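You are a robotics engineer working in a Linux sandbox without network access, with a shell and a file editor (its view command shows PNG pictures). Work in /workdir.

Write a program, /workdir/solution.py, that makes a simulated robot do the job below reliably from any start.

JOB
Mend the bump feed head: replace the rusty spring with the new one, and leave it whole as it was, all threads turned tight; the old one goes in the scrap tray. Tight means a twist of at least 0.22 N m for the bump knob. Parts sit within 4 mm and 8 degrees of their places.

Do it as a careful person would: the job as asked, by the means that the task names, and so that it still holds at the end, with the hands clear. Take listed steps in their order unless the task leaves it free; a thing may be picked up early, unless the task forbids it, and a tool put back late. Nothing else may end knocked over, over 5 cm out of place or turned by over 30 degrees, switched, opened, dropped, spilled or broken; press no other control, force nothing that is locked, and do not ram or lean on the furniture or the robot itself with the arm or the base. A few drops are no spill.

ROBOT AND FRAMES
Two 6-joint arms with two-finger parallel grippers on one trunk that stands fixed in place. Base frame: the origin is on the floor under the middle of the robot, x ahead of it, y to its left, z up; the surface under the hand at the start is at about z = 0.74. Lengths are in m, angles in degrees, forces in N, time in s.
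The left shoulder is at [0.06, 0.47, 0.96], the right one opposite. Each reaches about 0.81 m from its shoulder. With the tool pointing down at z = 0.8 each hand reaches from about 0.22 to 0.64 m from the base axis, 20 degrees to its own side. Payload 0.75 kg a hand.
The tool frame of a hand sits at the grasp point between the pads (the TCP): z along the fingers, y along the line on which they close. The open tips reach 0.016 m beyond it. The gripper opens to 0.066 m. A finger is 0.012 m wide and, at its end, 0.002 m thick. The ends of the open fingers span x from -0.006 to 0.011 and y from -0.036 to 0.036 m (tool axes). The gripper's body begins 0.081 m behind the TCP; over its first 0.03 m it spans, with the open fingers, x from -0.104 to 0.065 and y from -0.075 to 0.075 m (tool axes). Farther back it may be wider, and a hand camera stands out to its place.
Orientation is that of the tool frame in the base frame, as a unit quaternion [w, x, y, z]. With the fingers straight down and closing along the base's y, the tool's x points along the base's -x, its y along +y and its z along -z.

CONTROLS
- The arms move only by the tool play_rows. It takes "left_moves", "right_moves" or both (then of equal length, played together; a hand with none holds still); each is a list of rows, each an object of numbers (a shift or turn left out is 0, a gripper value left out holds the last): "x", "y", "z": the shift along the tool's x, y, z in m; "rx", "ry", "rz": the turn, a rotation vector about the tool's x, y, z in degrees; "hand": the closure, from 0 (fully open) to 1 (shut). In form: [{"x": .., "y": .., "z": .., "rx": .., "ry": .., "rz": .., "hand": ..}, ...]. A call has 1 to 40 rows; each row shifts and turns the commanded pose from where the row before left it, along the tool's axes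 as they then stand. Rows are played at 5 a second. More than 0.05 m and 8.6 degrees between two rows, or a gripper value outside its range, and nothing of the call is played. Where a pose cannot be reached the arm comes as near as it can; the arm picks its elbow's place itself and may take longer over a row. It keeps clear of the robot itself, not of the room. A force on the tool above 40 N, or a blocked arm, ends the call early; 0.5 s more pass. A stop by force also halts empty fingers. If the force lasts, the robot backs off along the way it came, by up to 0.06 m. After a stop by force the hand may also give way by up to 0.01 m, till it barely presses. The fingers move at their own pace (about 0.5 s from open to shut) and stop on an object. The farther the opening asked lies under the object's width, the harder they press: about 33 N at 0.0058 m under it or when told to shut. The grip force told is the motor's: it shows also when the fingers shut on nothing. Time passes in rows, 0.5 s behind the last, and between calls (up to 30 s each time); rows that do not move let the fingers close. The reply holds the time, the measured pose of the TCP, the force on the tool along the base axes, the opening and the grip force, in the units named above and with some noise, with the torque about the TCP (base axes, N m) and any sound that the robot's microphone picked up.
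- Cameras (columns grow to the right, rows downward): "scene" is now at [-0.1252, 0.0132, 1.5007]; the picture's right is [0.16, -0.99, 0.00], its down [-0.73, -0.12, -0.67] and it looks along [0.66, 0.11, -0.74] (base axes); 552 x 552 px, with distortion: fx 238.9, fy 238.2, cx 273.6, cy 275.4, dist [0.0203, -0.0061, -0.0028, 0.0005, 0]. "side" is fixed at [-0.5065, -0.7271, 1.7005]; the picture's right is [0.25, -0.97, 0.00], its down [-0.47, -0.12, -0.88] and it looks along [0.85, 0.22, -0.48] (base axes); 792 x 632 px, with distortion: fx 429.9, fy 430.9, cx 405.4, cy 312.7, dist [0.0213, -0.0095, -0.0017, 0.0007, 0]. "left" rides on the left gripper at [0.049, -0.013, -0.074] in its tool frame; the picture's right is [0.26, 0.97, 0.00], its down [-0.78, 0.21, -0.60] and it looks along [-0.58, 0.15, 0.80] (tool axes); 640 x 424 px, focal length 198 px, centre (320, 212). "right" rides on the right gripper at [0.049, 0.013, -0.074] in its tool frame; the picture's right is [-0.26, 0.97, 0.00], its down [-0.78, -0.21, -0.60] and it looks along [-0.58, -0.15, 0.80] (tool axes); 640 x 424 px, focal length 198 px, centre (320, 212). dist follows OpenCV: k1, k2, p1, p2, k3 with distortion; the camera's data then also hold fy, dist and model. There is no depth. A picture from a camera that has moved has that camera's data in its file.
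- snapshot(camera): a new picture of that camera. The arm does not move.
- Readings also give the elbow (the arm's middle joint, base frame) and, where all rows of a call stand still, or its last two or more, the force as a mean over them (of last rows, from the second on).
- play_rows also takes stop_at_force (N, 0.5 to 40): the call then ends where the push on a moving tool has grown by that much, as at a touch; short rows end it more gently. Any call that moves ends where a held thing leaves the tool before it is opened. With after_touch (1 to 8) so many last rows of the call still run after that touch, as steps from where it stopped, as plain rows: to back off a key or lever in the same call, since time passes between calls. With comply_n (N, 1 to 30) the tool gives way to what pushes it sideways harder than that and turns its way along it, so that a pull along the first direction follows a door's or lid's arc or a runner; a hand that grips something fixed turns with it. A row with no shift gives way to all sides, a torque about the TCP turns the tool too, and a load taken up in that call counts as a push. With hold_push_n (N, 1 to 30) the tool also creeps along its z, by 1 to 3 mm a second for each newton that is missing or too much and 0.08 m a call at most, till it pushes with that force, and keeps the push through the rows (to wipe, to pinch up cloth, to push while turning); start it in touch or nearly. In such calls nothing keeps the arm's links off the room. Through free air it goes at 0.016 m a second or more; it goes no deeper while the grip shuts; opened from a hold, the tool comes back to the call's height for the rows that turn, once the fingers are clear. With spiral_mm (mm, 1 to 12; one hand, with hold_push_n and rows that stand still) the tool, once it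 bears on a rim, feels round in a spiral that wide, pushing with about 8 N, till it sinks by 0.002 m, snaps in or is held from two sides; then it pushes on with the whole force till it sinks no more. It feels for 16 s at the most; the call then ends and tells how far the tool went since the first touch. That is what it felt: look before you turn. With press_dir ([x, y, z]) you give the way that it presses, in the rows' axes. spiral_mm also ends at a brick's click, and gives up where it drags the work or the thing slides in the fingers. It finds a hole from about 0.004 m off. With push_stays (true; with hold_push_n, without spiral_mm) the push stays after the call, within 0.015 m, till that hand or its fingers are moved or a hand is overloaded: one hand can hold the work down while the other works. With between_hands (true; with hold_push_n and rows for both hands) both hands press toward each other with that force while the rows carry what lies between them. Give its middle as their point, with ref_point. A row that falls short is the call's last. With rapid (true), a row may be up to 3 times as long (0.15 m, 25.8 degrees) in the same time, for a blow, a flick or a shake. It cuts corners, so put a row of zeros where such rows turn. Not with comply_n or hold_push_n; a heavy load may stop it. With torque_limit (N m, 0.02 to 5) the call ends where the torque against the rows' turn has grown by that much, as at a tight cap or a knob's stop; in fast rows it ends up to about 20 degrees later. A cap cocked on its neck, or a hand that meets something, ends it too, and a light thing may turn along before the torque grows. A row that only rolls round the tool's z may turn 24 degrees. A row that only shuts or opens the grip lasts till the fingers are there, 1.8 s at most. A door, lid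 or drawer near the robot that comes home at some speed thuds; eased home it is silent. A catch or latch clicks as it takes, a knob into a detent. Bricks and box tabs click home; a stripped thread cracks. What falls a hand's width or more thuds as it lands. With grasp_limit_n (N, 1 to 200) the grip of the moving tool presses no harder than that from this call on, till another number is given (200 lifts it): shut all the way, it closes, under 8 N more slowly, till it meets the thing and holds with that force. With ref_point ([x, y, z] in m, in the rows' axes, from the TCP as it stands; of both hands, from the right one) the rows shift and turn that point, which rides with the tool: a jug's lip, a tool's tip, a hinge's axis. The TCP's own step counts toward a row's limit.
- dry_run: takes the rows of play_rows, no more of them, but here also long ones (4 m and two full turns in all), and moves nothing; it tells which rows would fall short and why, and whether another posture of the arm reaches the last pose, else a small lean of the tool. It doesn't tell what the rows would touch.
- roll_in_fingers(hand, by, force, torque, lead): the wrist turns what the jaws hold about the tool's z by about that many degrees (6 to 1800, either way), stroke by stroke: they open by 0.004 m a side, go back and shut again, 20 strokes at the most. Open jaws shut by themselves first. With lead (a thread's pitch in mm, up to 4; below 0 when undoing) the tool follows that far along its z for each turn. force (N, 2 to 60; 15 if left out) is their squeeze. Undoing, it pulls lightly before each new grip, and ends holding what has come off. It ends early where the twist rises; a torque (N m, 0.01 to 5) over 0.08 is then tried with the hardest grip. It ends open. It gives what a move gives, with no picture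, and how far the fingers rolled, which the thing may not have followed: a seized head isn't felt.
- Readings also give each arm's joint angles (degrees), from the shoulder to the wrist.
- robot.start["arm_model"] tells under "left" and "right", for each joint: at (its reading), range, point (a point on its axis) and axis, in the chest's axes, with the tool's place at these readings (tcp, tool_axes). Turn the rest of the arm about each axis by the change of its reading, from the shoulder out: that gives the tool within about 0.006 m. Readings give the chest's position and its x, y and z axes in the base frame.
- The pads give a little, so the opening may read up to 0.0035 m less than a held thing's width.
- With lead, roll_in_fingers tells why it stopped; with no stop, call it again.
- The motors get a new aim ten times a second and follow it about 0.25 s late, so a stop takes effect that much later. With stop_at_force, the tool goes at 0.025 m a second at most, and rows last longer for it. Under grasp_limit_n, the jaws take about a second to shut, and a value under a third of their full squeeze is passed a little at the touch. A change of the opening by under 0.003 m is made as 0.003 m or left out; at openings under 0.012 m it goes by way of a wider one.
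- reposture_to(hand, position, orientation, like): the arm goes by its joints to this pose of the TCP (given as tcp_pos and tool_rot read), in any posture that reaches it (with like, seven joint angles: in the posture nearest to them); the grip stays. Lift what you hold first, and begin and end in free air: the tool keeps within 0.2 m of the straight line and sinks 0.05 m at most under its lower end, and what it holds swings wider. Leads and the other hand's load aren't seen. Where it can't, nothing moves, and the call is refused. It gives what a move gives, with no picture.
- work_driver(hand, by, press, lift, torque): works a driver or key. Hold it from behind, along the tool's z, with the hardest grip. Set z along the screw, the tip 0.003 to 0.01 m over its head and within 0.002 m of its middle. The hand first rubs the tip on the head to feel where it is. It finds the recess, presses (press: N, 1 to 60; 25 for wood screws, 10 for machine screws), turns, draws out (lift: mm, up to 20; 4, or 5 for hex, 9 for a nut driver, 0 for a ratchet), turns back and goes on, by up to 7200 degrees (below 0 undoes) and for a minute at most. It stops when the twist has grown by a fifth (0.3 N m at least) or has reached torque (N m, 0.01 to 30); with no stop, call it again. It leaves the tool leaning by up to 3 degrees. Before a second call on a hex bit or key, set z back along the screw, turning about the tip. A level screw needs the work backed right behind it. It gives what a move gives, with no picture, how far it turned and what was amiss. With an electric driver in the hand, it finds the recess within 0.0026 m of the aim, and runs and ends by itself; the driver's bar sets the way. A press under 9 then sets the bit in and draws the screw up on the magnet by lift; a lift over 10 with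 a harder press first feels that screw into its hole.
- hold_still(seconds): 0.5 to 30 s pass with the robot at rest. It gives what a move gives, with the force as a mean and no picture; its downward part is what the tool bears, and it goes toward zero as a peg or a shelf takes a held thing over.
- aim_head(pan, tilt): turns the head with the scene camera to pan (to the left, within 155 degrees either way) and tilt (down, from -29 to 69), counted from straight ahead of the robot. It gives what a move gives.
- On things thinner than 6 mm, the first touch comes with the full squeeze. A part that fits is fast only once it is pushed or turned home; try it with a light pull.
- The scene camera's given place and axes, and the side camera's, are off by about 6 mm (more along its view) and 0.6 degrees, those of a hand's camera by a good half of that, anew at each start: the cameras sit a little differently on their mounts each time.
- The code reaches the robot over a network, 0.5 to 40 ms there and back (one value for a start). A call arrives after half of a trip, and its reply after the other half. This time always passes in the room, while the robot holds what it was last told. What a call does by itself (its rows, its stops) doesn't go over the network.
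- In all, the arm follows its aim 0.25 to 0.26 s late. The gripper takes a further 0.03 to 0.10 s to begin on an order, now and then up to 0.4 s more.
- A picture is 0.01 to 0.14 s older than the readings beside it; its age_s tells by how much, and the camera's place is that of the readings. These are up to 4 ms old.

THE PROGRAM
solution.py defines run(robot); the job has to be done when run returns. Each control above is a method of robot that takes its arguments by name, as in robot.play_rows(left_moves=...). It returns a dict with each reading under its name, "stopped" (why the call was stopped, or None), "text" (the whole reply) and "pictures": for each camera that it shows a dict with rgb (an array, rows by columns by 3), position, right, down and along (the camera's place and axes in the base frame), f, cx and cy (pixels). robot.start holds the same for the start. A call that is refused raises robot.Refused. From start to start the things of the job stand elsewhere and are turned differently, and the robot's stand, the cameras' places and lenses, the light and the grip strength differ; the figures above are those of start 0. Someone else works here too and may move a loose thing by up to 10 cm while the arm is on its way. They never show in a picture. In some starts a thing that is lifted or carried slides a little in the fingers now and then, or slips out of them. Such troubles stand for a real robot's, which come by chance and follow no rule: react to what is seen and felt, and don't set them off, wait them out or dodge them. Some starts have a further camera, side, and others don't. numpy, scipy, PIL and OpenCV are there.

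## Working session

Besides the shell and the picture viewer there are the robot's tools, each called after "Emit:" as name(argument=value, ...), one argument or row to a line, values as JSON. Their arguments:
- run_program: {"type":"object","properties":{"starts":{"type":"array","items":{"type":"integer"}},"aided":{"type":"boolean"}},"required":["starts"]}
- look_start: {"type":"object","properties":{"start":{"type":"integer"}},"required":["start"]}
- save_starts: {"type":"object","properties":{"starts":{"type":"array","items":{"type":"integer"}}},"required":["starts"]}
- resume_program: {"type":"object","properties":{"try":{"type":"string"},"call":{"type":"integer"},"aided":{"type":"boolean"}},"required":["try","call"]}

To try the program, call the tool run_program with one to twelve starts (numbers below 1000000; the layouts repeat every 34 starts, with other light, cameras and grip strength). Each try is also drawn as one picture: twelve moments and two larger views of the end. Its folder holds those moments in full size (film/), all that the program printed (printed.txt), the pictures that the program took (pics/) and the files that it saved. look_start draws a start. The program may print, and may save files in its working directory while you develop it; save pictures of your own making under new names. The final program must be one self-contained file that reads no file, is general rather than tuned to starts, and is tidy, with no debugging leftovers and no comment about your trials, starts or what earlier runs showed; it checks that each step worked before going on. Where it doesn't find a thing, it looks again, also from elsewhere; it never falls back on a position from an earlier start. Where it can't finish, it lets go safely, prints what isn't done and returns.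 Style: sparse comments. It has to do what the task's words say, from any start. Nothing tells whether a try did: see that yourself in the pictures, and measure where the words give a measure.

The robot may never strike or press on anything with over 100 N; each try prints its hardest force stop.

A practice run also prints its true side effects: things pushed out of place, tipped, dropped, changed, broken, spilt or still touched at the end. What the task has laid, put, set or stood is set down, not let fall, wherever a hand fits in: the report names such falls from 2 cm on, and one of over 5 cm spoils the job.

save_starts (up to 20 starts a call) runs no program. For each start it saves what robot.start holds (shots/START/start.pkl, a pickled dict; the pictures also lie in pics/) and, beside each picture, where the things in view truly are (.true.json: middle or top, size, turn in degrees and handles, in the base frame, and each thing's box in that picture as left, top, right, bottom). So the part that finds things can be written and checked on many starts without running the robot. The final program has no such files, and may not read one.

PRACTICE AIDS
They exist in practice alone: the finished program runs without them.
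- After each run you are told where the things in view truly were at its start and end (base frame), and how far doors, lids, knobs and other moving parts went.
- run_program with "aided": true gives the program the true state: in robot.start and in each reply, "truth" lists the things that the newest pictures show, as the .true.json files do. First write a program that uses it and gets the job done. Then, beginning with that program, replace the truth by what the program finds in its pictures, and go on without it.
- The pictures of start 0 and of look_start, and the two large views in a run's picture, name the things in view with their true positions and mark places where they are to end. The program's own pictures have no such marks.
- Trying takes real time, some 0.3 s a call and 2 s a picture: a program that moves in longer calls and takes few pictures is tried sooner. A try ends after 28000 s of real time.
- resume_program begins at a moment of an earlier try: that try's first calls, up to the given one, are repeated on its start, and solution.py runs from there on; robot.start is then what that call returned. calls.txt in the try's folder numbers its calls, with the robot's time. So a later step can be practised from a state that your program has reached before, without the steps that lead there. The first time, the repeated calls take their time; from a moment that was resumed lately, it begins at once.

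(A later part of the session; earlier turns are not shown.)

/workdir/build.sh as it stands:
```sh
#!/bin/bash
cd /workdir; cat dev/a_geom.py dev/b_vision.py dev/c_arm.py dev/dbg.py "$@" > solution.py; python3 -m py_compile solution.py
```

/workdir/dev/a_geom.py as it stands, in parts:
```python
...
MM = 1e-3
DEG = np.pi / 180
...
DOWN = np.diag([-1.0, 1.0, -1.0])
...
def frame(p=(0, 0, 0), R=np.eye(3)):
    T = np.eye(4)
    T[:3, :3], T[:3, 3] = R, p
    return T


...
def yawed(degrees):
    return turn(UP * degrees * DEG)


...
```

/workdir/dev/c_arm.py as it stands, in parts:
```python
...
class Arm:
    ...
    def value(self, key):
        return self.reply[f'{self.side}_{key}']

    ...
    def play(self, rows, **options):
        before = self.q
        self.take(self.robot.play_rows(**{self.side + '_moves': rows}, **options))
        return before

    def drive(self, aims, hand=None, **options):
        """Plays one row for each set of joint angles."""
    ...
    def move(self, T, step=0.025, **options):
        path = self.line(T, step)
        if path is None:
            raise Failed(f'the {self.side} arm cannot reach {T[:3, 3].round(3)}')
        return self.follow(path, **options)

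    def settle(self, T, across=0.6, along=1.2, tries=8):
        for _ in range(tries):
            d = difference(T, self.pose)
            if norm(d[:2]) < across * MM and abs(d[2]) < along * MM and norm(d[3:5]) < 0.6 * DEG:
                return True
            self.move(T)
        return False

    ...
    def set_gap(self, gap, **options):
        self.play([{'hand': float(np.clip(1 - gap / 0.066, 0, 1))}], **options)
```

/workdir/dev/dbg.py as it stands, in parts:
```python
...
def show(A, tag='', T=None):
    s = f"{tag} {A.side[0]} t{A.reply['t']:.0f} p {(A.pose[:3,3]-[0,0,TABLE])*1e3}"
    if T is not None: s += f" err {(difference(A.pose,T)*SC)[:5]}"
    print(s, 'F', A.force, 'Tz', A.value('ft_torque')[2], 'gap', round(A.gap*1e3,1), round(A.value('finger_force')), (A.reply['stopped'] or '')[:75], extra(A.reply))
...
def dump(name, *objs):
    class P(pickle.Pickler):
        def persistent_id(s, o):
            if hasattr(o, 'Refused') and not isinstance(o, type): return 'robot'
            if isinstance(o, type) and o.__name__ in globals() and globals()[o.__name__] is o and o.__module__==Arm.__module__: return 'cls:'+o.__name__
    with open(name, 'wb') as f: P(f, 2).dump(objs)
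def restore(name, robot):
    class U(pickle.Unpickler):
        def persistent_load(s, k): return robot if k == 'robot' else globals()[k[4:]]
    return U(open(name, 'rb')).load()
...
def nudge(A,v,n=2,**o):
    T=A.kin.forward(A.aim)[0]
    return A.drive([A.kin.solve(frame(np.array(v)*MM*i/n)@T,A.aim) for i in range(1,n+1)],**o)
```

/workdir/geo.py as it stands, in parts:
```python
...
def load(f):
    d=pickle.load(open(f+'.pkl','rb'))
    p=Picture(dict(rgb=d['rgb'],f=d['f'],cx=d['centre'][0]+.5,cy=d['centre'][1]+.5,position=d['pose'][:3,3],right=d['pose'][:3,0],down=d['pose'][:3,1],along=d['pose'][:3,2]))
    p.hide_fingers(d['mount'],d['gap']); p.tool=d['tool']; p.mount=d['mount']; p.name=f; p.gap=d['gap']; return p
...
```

View /workdir/v/a.png

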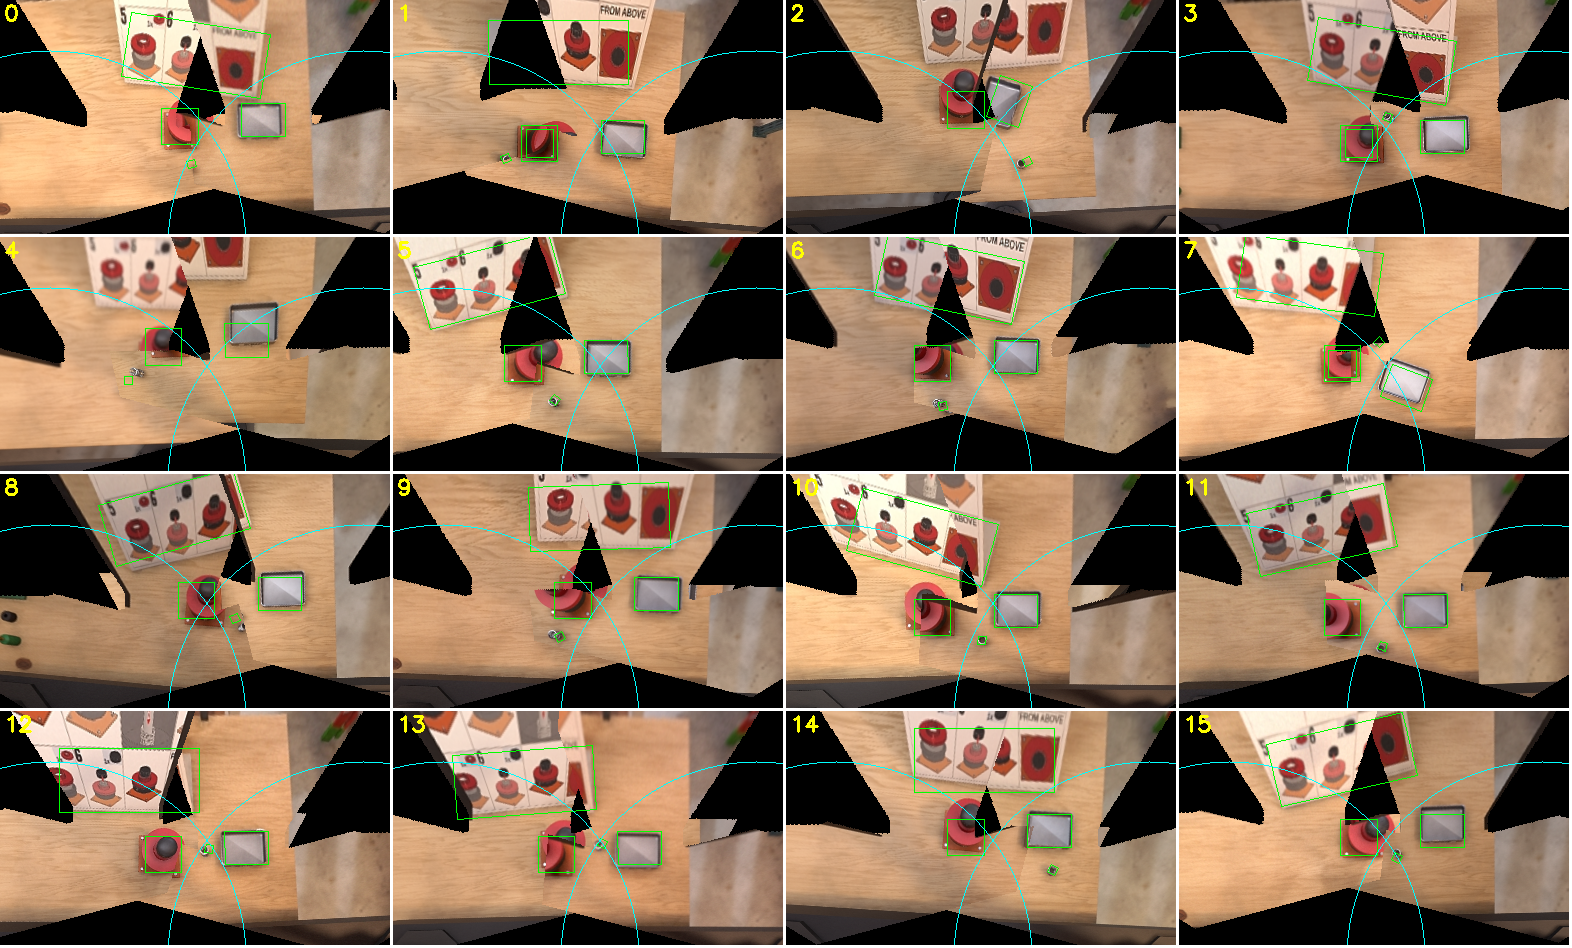

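View /workdir/v/b.png

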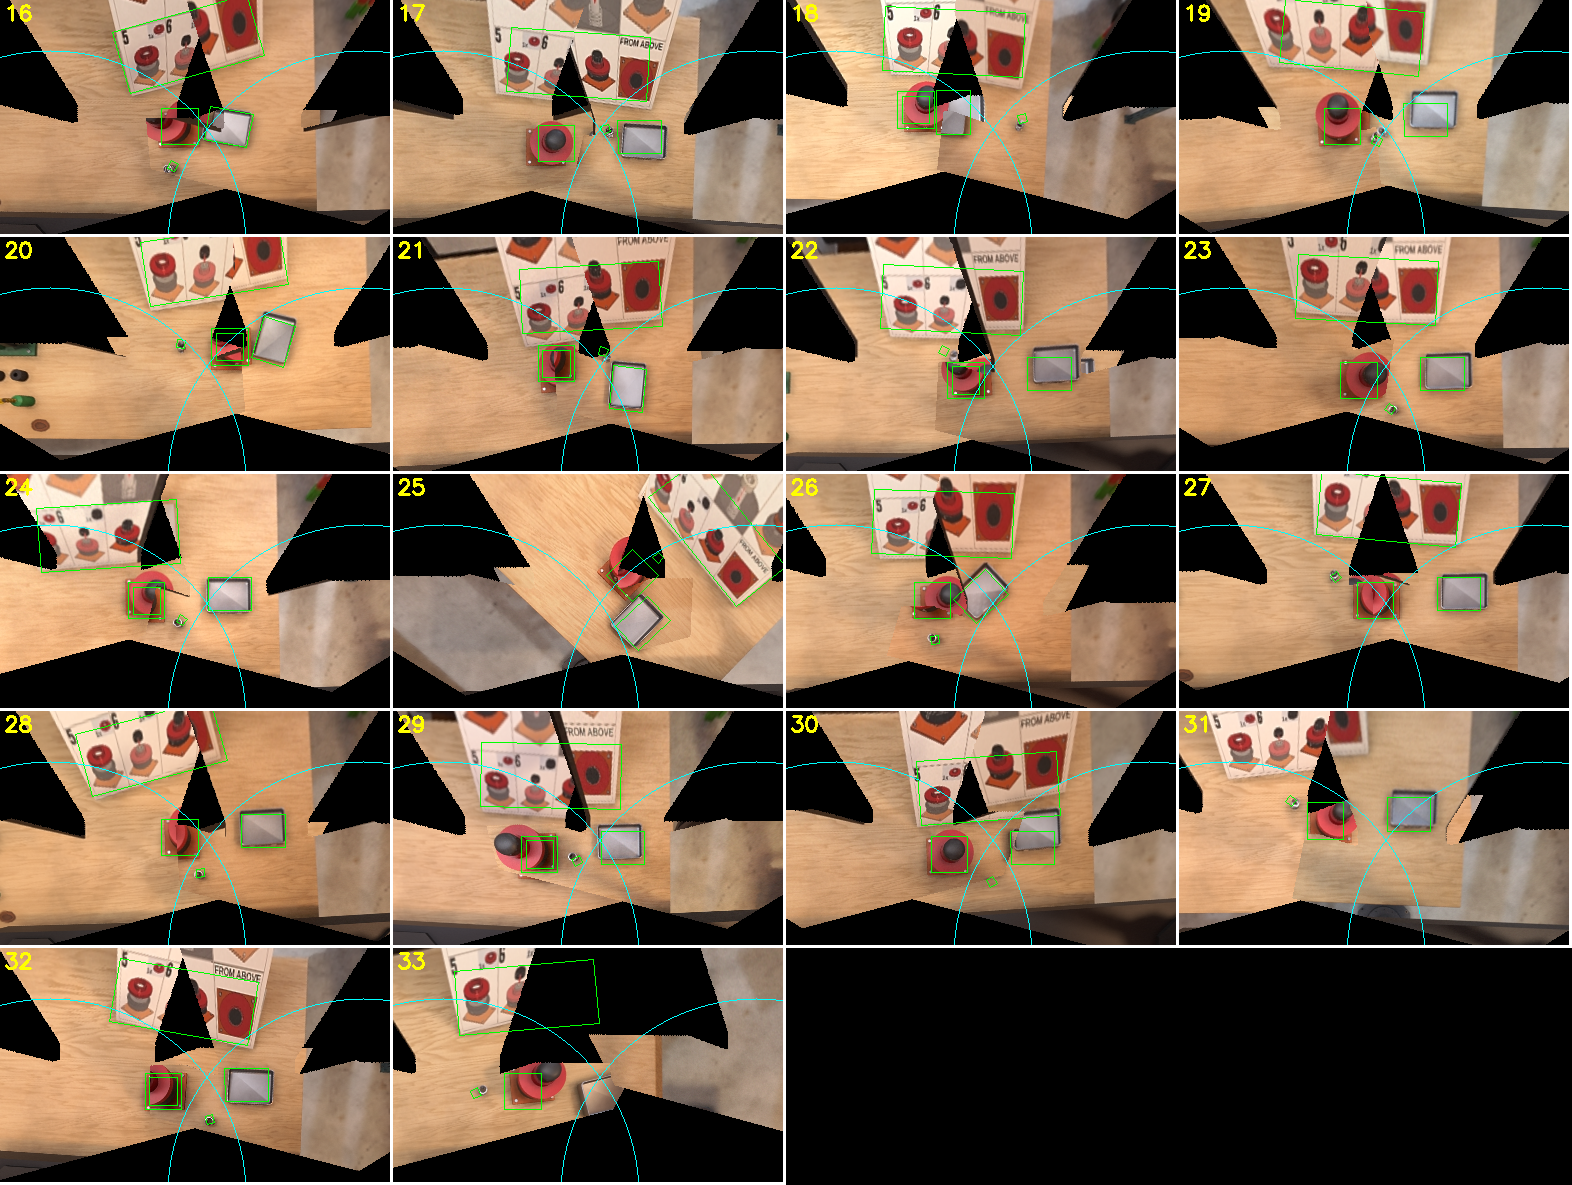

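```bash
cd /workdir
cat > dev/ex10.py <<'EOF'

def run(robot):
    L,R,H=restore('/workdir/runs/011_start0/state.pkl',robot)
    at=lambda z,x=0,y=0,yaw=-45: frame(H[:3,3]+np.array([x,y,z])*MM,yawed(yaw)@DOWN)
    log=[]
    def rec(tag): log.append((tag,L.reply['t'],L.aim.copy(),L.q.copy(),L.force.copy(),np.array(L.value('ft_torque')),L.read.copy(),L.value('joint angles')))
    L.move(at(150)); rec('go')
    for i in range(5): L.play([{}] if False else [{'x':0.0}]); rec('hold')
    for j in (0,1,2,3,4):
        st=.3 if j in (1,2) else .2
        for s in [1]*7+[-1]*14+[1]*7:
            L.drive([L.aim+np.eye(6)[j]*s*st*DEG]); rec(f'j{j}')
    L.move(at(120)); L.move(at(92)); L.settle(at(92),1,2); L.set_gap(0,grasp_limit_n=200); rec('grip'); show(L,'grip')
    for ax in ([0,0,1],[.707,-.707,0],[.707,.707,0]):
        for s in [1]*4+[-1]*8+[1]*4:
            nudge(L,np.array(ax)*s*2.5,1); rec(f'n{ax[0]}{ax[1]}')
            if s==1 and log[-4][0]!=log[-5][0]:
                for i in range(2): L.play([{'x':0.0}]*5); rec(f'n{ax[0]}{ax[1]}')
    L.set_gap(.04); L.move(at(150))
    pickle.dump(log,open('log.pkl','wb'))
EOF
./build.sh dev/ex10.py
```

```text
(no output)
```

Emit:
resume_program(
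  try="011_start0",
  call=315,
  aided=true,
)

```text
start 0: the program ran to its end; ended at 457 s after 205 calls; force stops 0; side effects: none; picture: runs/012_start0/film.png
truly, at the start (base frame, m): new spring middle [0.308, 0.045, 0.753], turned 14.0 degrees; head cover middle [0.42, 0.08, 0.812], turned -90.0 degrees; bump knob middle [0.42, 0.08, 0.841], turned -90.0 degrees; scrap tray top [0.44, -0.17, 0.744], turned -90.0 degrees; scrap tray middle [0.44, -0.17, 0.751], turned -90.0 degrees; leaflet middle [0.634, 0.032, 0.873], turned -99.0 degrees
truly, at the end (base frame, m): new spring middle [0.308, 0.045, 0.753], turned 14.0 degrees; thrust ring middle [0.375, -0.011, 0.744], turned -84.0 degrees; wound spool middle [0.311, 0.298, 0.765], turned -89.0 degrees; head cover middle [0.41, 0.249, 0.753], turned -91.0 degrees; bump knob middle [0.319, 0.178, 0.751], turned -61.0 degrees; rusty spring middle [0.42, 0.08, 0.787], turned -90.0 degrees; scrap tray top [0.44, -0.17, 0.744], turned -90.0 degrees; leaflet middle [0.634, 0.032, 0.873], turned -99.0 degrees; scrap tray middle [0.44, -0.17, 0.751], turned -90.0 degrees
grip l t412 p [420.1  80.5  90.7] F [-1.6  4.   3.3] Tz 0.04 gap 14.7 33
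```

```bash
cd /workdir; python3 - <<'EOF'
import pickle,glob,numpy as np
np.set_printoptions(precision=2,suppress=True,linewidth=200)
log=pickle.load(open(glob.glob('runs/012*/log.pkl')[0],'rb')); D=np.pi/180
for j in range(5):
    r=[l for l in log if l[0]==f'j{j}']; A=np.array([l[2] for l in r])/D; Q=np.array([l[3] for l in r])/D
    print(j,'aim',A[:,j]-A[0,j]); print('  a-q',(A-Q)[:,j]); print('  others dq sd',np.diff(Q,axis=0).std(0))
r=[l for l in log if l[0] in('hold','go')]; print(np.array([l[2]-l[3] for l in r])/D)
p0=[l for l in log if l[0]=='grip'][0][6][:3,3]
for l in log:
    if l[0][0] in 'n' or l[0]=='grip':
        if l[0] in('n00','n0.707-0.707','n0.7070.707','grip'): print(l[0][:8],(l[2]-l[3])[:5]/D,((l[6][:3,3]-p0)*1e3).round(1),l[4],l[5][:2])
EOF
```

```text
0 aim [ 0.   0.2  0.4  0.6  0.8  1.   1.2  1.   0.8  0.6  0.4  0.2  0.  -0.2 -0.4 -0.6 -0.8 -1.  -1.2 -1.4 -1.6 -1.4 -1.2 -1.  -0.8 -0.6 -0.4 -0.2]
  a-q [-1.06 -0.88 -0.69 -0.6  -0.63 -0.72 -0.54 -0.75 -0.95 -1.13 -1.32 -1.24 -1.38 -1.38 -1.41 -1.42 -1.44 -1.46 -1.36 -1.42 -1.41 -1.21 -1.01 -0.81 -0.65 -0.51 -0.73 -0.55]
  others dq sd [0.16 0.07 0.1  0.09 0.19 0.05]
1 aim [ 0.   0.3  0.6  0.9  1.2  1.5  1.8  1.5  1.2  0.9  0.6  0.3  0.  -0.3 -0.6 -0.9 -1.2 -1.5 -1.8 -2.1 -2.4 -2.1 -1.8 -1.5 -1.2 -0.9 -0.6 -0.3]
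  a-q [-1.23 -0.92 -0.63 -0.35 -0.04 -0.24 -0.45 -0.77 -1.05 -1.37 -1.66 -1.85 -2.11 -1.88 -2.11 -1.92 -2.13 -1.85 -2.11 -2.11 -1.97 -1.64 -1.34 -1.04 -0.72 -0.43 -0.33 -0.13]
  others dq sd [0.02 0.25 0.05 0.06 0.27 0.03]
2 aim [ 0.   0.3  0.6  0.9  1.2  1.5  1.8  1.5  1.2  0.9  0.6  0.3  0.  -0.3 -0.6 -0.9 -1.2 -1.5 -1.8 -2.1 -2.4 -2.1 -1.8 -1.5 -1.2 -0.9 -0.6 -0.3]
  a-q [2.87 2.75 2.7  2.9  2.9  2.75 2.7  2.38 2.07 1.99 2.09 2.14 2.35 2.34 2.04 2.09 1.79 2.37 2.08 2.4  2.2  2.57 2.8  2.47 2.7  2.76 2.36 2.29]
  others dq sd [0.02 0.03 0.37 0.06 0.22 0.02]
3 aim [ 0.   0.2  0.4  0.6  0.8  1.   1.2  1.   0.8  0.6  0.4  0.2  0.  -0.2 -0.4 -0.6 -0.8 -1.  -1.2 -1.4 -1.6 -1.4 -1.2 -1.  -0.8 -0.6 -0.4 -0.2]
  a-q [ 0.3   0.5   0.3   0.2   0.1   0.3   0.1  -0.1  -0.11 -0.31  0.09 -0.11 -0.31  0.1  -0.1  -0.1  -0.3  -0.   -0.2  -0.4  -0.    0.2   0.09  0.29  0.09  0.29 -0.11  0.18]
  others dq sd [0.01 0.01 0.04 0.31 0.1  0.05]
4 aim [ 0.   0.2  0.4  0.6  0.8  1.   1.2  1.   0.8  0.6  0.4  0.2  0.  -0.2 -0.4 -0.6 -0.8 -1.  -1.2 -1.4 -1.6 -1.4 -1.2 -1.  -0.8 -0.6 -0.4 -0.2]
  a-q [-1.88 -2.3  -2.09 -1.58 -1.97 -1.6  -1.86 -2.19 -2.04 -2.07 -2.26 -2.49 -2.38 -1.99 -2.17 -2.37 -2.64 -2.16 -2.27 -2.29 -2.37 -2.   -1.78 -1.68 -1.95 -1.78 -2.05 -1.85]
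  others dq sd [0.02 0.02 0.07 0.09 0.32 0.  ]
[[-1.34 -2.23  2.78  0.09 -2.57 -0.63]
 [-1.33 -2.23  3.08  0.1  -2.77 -0.53]
 [-1.32 -2.24  3.14  0.1  -2.8  -0.53]
 [-1.31 -2.22  3.15  0.1  -2.8  -0.53]
 [-1.29 -2.2   3.18  0.11 -2.79 -0.53]
 [-1.28 -2.18  3.19  0.11 -2.79 -0.53]]
grip [-0.61  0.51  1.4   0.14 -1.43] [0. 0. 0.] [-1.6  4.   3.3] [-0.29  0.  ]
n00 [-0.63  0.3   1.28  0.16 -1.11] [-0.1  0.   0. ] [-4.   6.   0.4] [-0.42 -0.31]
n00 [-0.63  0.08  1.19  0.15 -0.86] [-0.1  0.1  0.1] [-2.6  3.7 -2.2] [-0.46 -0.26]
n00 [-0.63 -0.22  1.25  0.14 -0.75] [-0.2  0.1  0.1] [-3.5  6.2 -6.3] [-0.58 -0.31]
n00 [-0.64 -0.24  1.29  0.14 -0.81] [-0.2  0.   0.1] [-3.8  5.5 -5.6] [-0.56 -0.27]
n00 [-0.64 -0.29  1.36  0.14 -0.85] [-0.2  0.   0.1] [-2.9  5.1 -5.7] [-0.57 -0.23]
n00 [-0.64 -0.51  1.27  0.13 -0.59] [-0.2  0.   0.1] [-3.4  4.4 -7.6] [-0.59 -0.32]
n00 [-0.64 -0.3   1.39  0.14 -0.92] [-0.2  0.   0.1] [-1.9  3.6 -5.3] [-0.41  0.01]
n00 [-0.63 -0.09  1.52  0.15 -1.25] [-0.1  0.   0.1] [-1.4  2.9 -1.9] [-0.12  0.31]
n00 [-0.63  0.11  1.64  0.16 -1.57] [-0.1  0.   0. ] [-0.4  1.2  1.5] [0.02 0.35]
n00 [-0.62  0.32  1.75  0.17 -1.89] [0. 0. 0.] [0.2 1.8 4.7] [0.08 0.47]
n00 [-0.62  0.54  1.83  0.17 -2.14] [ 0.   0.  -0.1] [-0.3  1.9  6.9] [0.13 0.46]
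n00 [-0.62  0.76  1.95  0.18 -2.45] [ 0.1 -0.1 -0.1] [ 0.   2.3 11.1] [0.22 0.51]
n00 [-0.65  0.97  2.05  0.28 -2.76] [ 0.2 -0.1 -0.2] [ 2.4  0.2 14.1] [0.28 0.57]
n00 [-0.65  1.21  2.11  0.29 -3.01] [ 0.2 -0.1 -0.2] [ 1.7  0.8 16.9] [0.42 0.55]
n00 [-0.65  1.01  1.97  0.28 -2.66] [ 0.2 -0.1 -0.2] [-3.5  4.9 14.2] [-0.03 -0.02]
n00 [-0.65  0.78  1.87  0.27 -2.34] [ 0.2 -0.1 -0.2] [-3.9  5.2 10.9] [-0.19 -0.16]
n00 [-0.65  0.57  1.77  0.27 -2.02] [ 0.2 -0.1 -0.1] [ 4.1 -2.4  9.4] [-0.08  0.03]
n00 [-0.65  0.36  1.66  0.26 -1.71] [ 0.1 -0.1 -0.1] [ 2.8 -1.7  7.4] [-0.2  -0.17]
n0.707-0 [-0.66  0.79  0.85  0.24 -1.46] [ 0.  -0.1 -0.1] [-7.8 10.3  4.5] [-0.36 -0.21]
n0.707-0 [-0.66  0.96  0.5   0.23 -1.7 ] [ 0.1 -0.2 -0.1] [-10.7  12.6   5.2] [-0.35 -0.2 ]
n0.707-0 [-0.66  0.95  0.49  0.22 -2.33] [ 0.2 -0.4 -0.2] [-14.   16.2   8. ] [-0.36 -0.16]
n0.707-0 [-0.67  0.95  0.49  0.21 -2.93] [ 0.4 -0.8 -0.2] [-17.8  20.    9.5] [-0.36 -0.13]
n0.707-0 [-0.67  0.89  0.6   0.21 -3.04] [ 0.4 -0.8 -0.2] [-17.1  20.2   8.4] [-0.38 -0.15]
n0.707-0 [-0.67  0.89  0.61  0.21 -3.03] [ 0.5 -0.9 -0.2] [-16.4  18.2  10.2] [-0.38 -0.09]
n0.707-0 [-0.67  0.32  1.7   0.22 -3.61] [ 0.5 -0.9 -0.2] [-2.5  5.4 13. ] [0.06 0.41]
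n0.707-0 [-0.66  0.23  1.89  0.23 -3.19] [ 0.4 -0.7 -0.1] [ 2.8  0.  11.5] [0.44 0.58]
n0.707-0 [-0.66  0.1   2.16  0.24 -2.85] [ 0.4 -0.6 -0.1] [ 4.  -2.6  9.7] [0.38 0.56]
n0.707-0 [-0.66  0.12  2.14  0.25 -2.2 ] [ 0.3 -0.4  0. ] [ 5.9 -5.3  7.9] [0.34 0.45]
n0.707-0 [-0.65 -0.    2.36  0.27 -1.86] [ 0.1 -0.1 -0.1] [ 8.2 -7.2  5.3] [0.25 0.37]
n0.707-0 [-0.65 -0.15  2.61  0.28 -1.51] [ 0.   0.  -0.1] [ 8.9 -9.5  5.3] [0.28 0.35]
n0.707-0 [-0.65 -0.19  2.72  0.29 -1.03] [-0.1  0.2  0. ] [ 12.6 -12.1   3.8] [0.3  0.32]
n0.707-0 [-0.65 -0.32  2.95  0.3  -0.67] [-0.2  0.4  0. ] [ 16.8 -15.8   1.6] [0.29 0.3 ]
n0.707-0 [-0.65  0.16  2.04  0.29 -0.24] [-0.2  0.4  0. ] [ 5.5 -4.2  0. ] [-0.15 -0.25]
n0.707-0 [-0.66  0.51  1.39  0.27 -0.11] [-0.2  0.3  0. ] [-1.   3.1  0.3] [-0.49 -0.44]
n0.707-0 [-0.66  0.52  1.38  0.26 -0.76] [-0.1  0.1  0. ] [-3.9  6.3  0.4] [-0.49 -0.38]
n0.707-0 [-0.66  0.64  1.13  0.25 -1.12] [-0.1  0.  -0.1] [-6.1  8.4  1.6] [-0.41 -0.3 ]
n0.7070. [-0.93  0.53  1.34  0.26 -1.31] [ 0.  -0.1 -0.1] [-6.6  7.3  1.8] [-0.38 -0.31]
n0.7070. [-1.21  0.53  1.34  0.26 -1.3 ] [ 0.  -0.1 -0.1] [-4.4  4.5  1.5] [-0.23 -0.29]
n0.7070. [-1.48  0.53  1.33  0.26 -1.29] [ 0.   0.  -0.1] [-6.2  3.   2.3] [-0.07 -0.44]
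n0.7070. [-1.71  0.53  1.33  0.18 -1.27] [ 0.1  0.  -0.1] [-3.1  1.4  2.8] [ 0.24 -0.23]
n0.7070. [-1.69  0.53  1.33  0.15 -1.27] [ 0.1  0.  -0.1] [-4.4  1.2  3.9] [ 0.13 -0.37]
n0.7070. [-1.69  0.52  1.36  0.15 -1.34] [ 0.1  0.  -0.1] [-3.7  1.2  4.2] [ 0.12 -0.36]
n0.7070. [-1.43  0.51  1.37  0.14 -1.35] [ 0.1 -0.1 -0.1] [-2.3 -0.1  3.8] [ 0.04 -0.21]
n0.7070. [-1.15  0.51  1.37  0.14 -1.36] [ 0.1 -0.1 -0.1] [-3.5  3.3  3.5] [-0.08 -0.28]
n0.7070. [-0.88  0.49  1.42  0.14 -1.4 ] [ 0.1 -0.1 -0.1] [-1.   1.3  4.1] [-0.16 -0.07]
n0.7070. [-0.61  0.5   1.41  0.14 -1.42] [ 0.  -0.1 -0.1] [-3.4  5.2  2.9] [-0.35 -0.08]
n0.7070. [-0.36  0.5   1.39  0.16 -1.43] [ 0.  -0.1 -0.1] [-1.   4.1  4. ] [-0.41  0.18]
n0.7070. [-0.09  0.51  1.38  0.16 -1.43] [ 0.  -0.1 -0.1] [-2.9  7.2  3.1] [-0.42  0.17]
n0.7070. [ 0.15  0.53  1.35  0.24 -1.44] [-0.1 -0.1 -0.1] [-2.3  5.8  3.4] [-0.31  0.31]
n0.7070. [ 0.34  0.54  1.33  0.45 -1.44] [-0.1 -0.2 -0.1] [-2.9  9.   3.7] [-0.36  0.3 ]
n0.7070. [ 0.07  0.49  1.42  0.45 -1.52] [-0.1 -0.2 -0.1] [0.  5.1 3.6] [-0.32  0.28]
n0.7070. [-0.2   0.48  1.44  0.45 -1.51] [-0.1 -0.2 -0.1] [-2.2  7.1  3. ] [-0.31  0.05]
n0.7070. [-0.47  0.46  1.46  0.46 -1.5 ] [ 0.  -0.2 -0.2] [-0.4  2.7  4.2] [-0.16  0.12]
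n0.7070. [-0.74  0.45  1.47  0.46 -1.5 ] [ 0.  -0.1 -0.2] [-1.7  4.5  3.4] [-0.14 -0.11]
```

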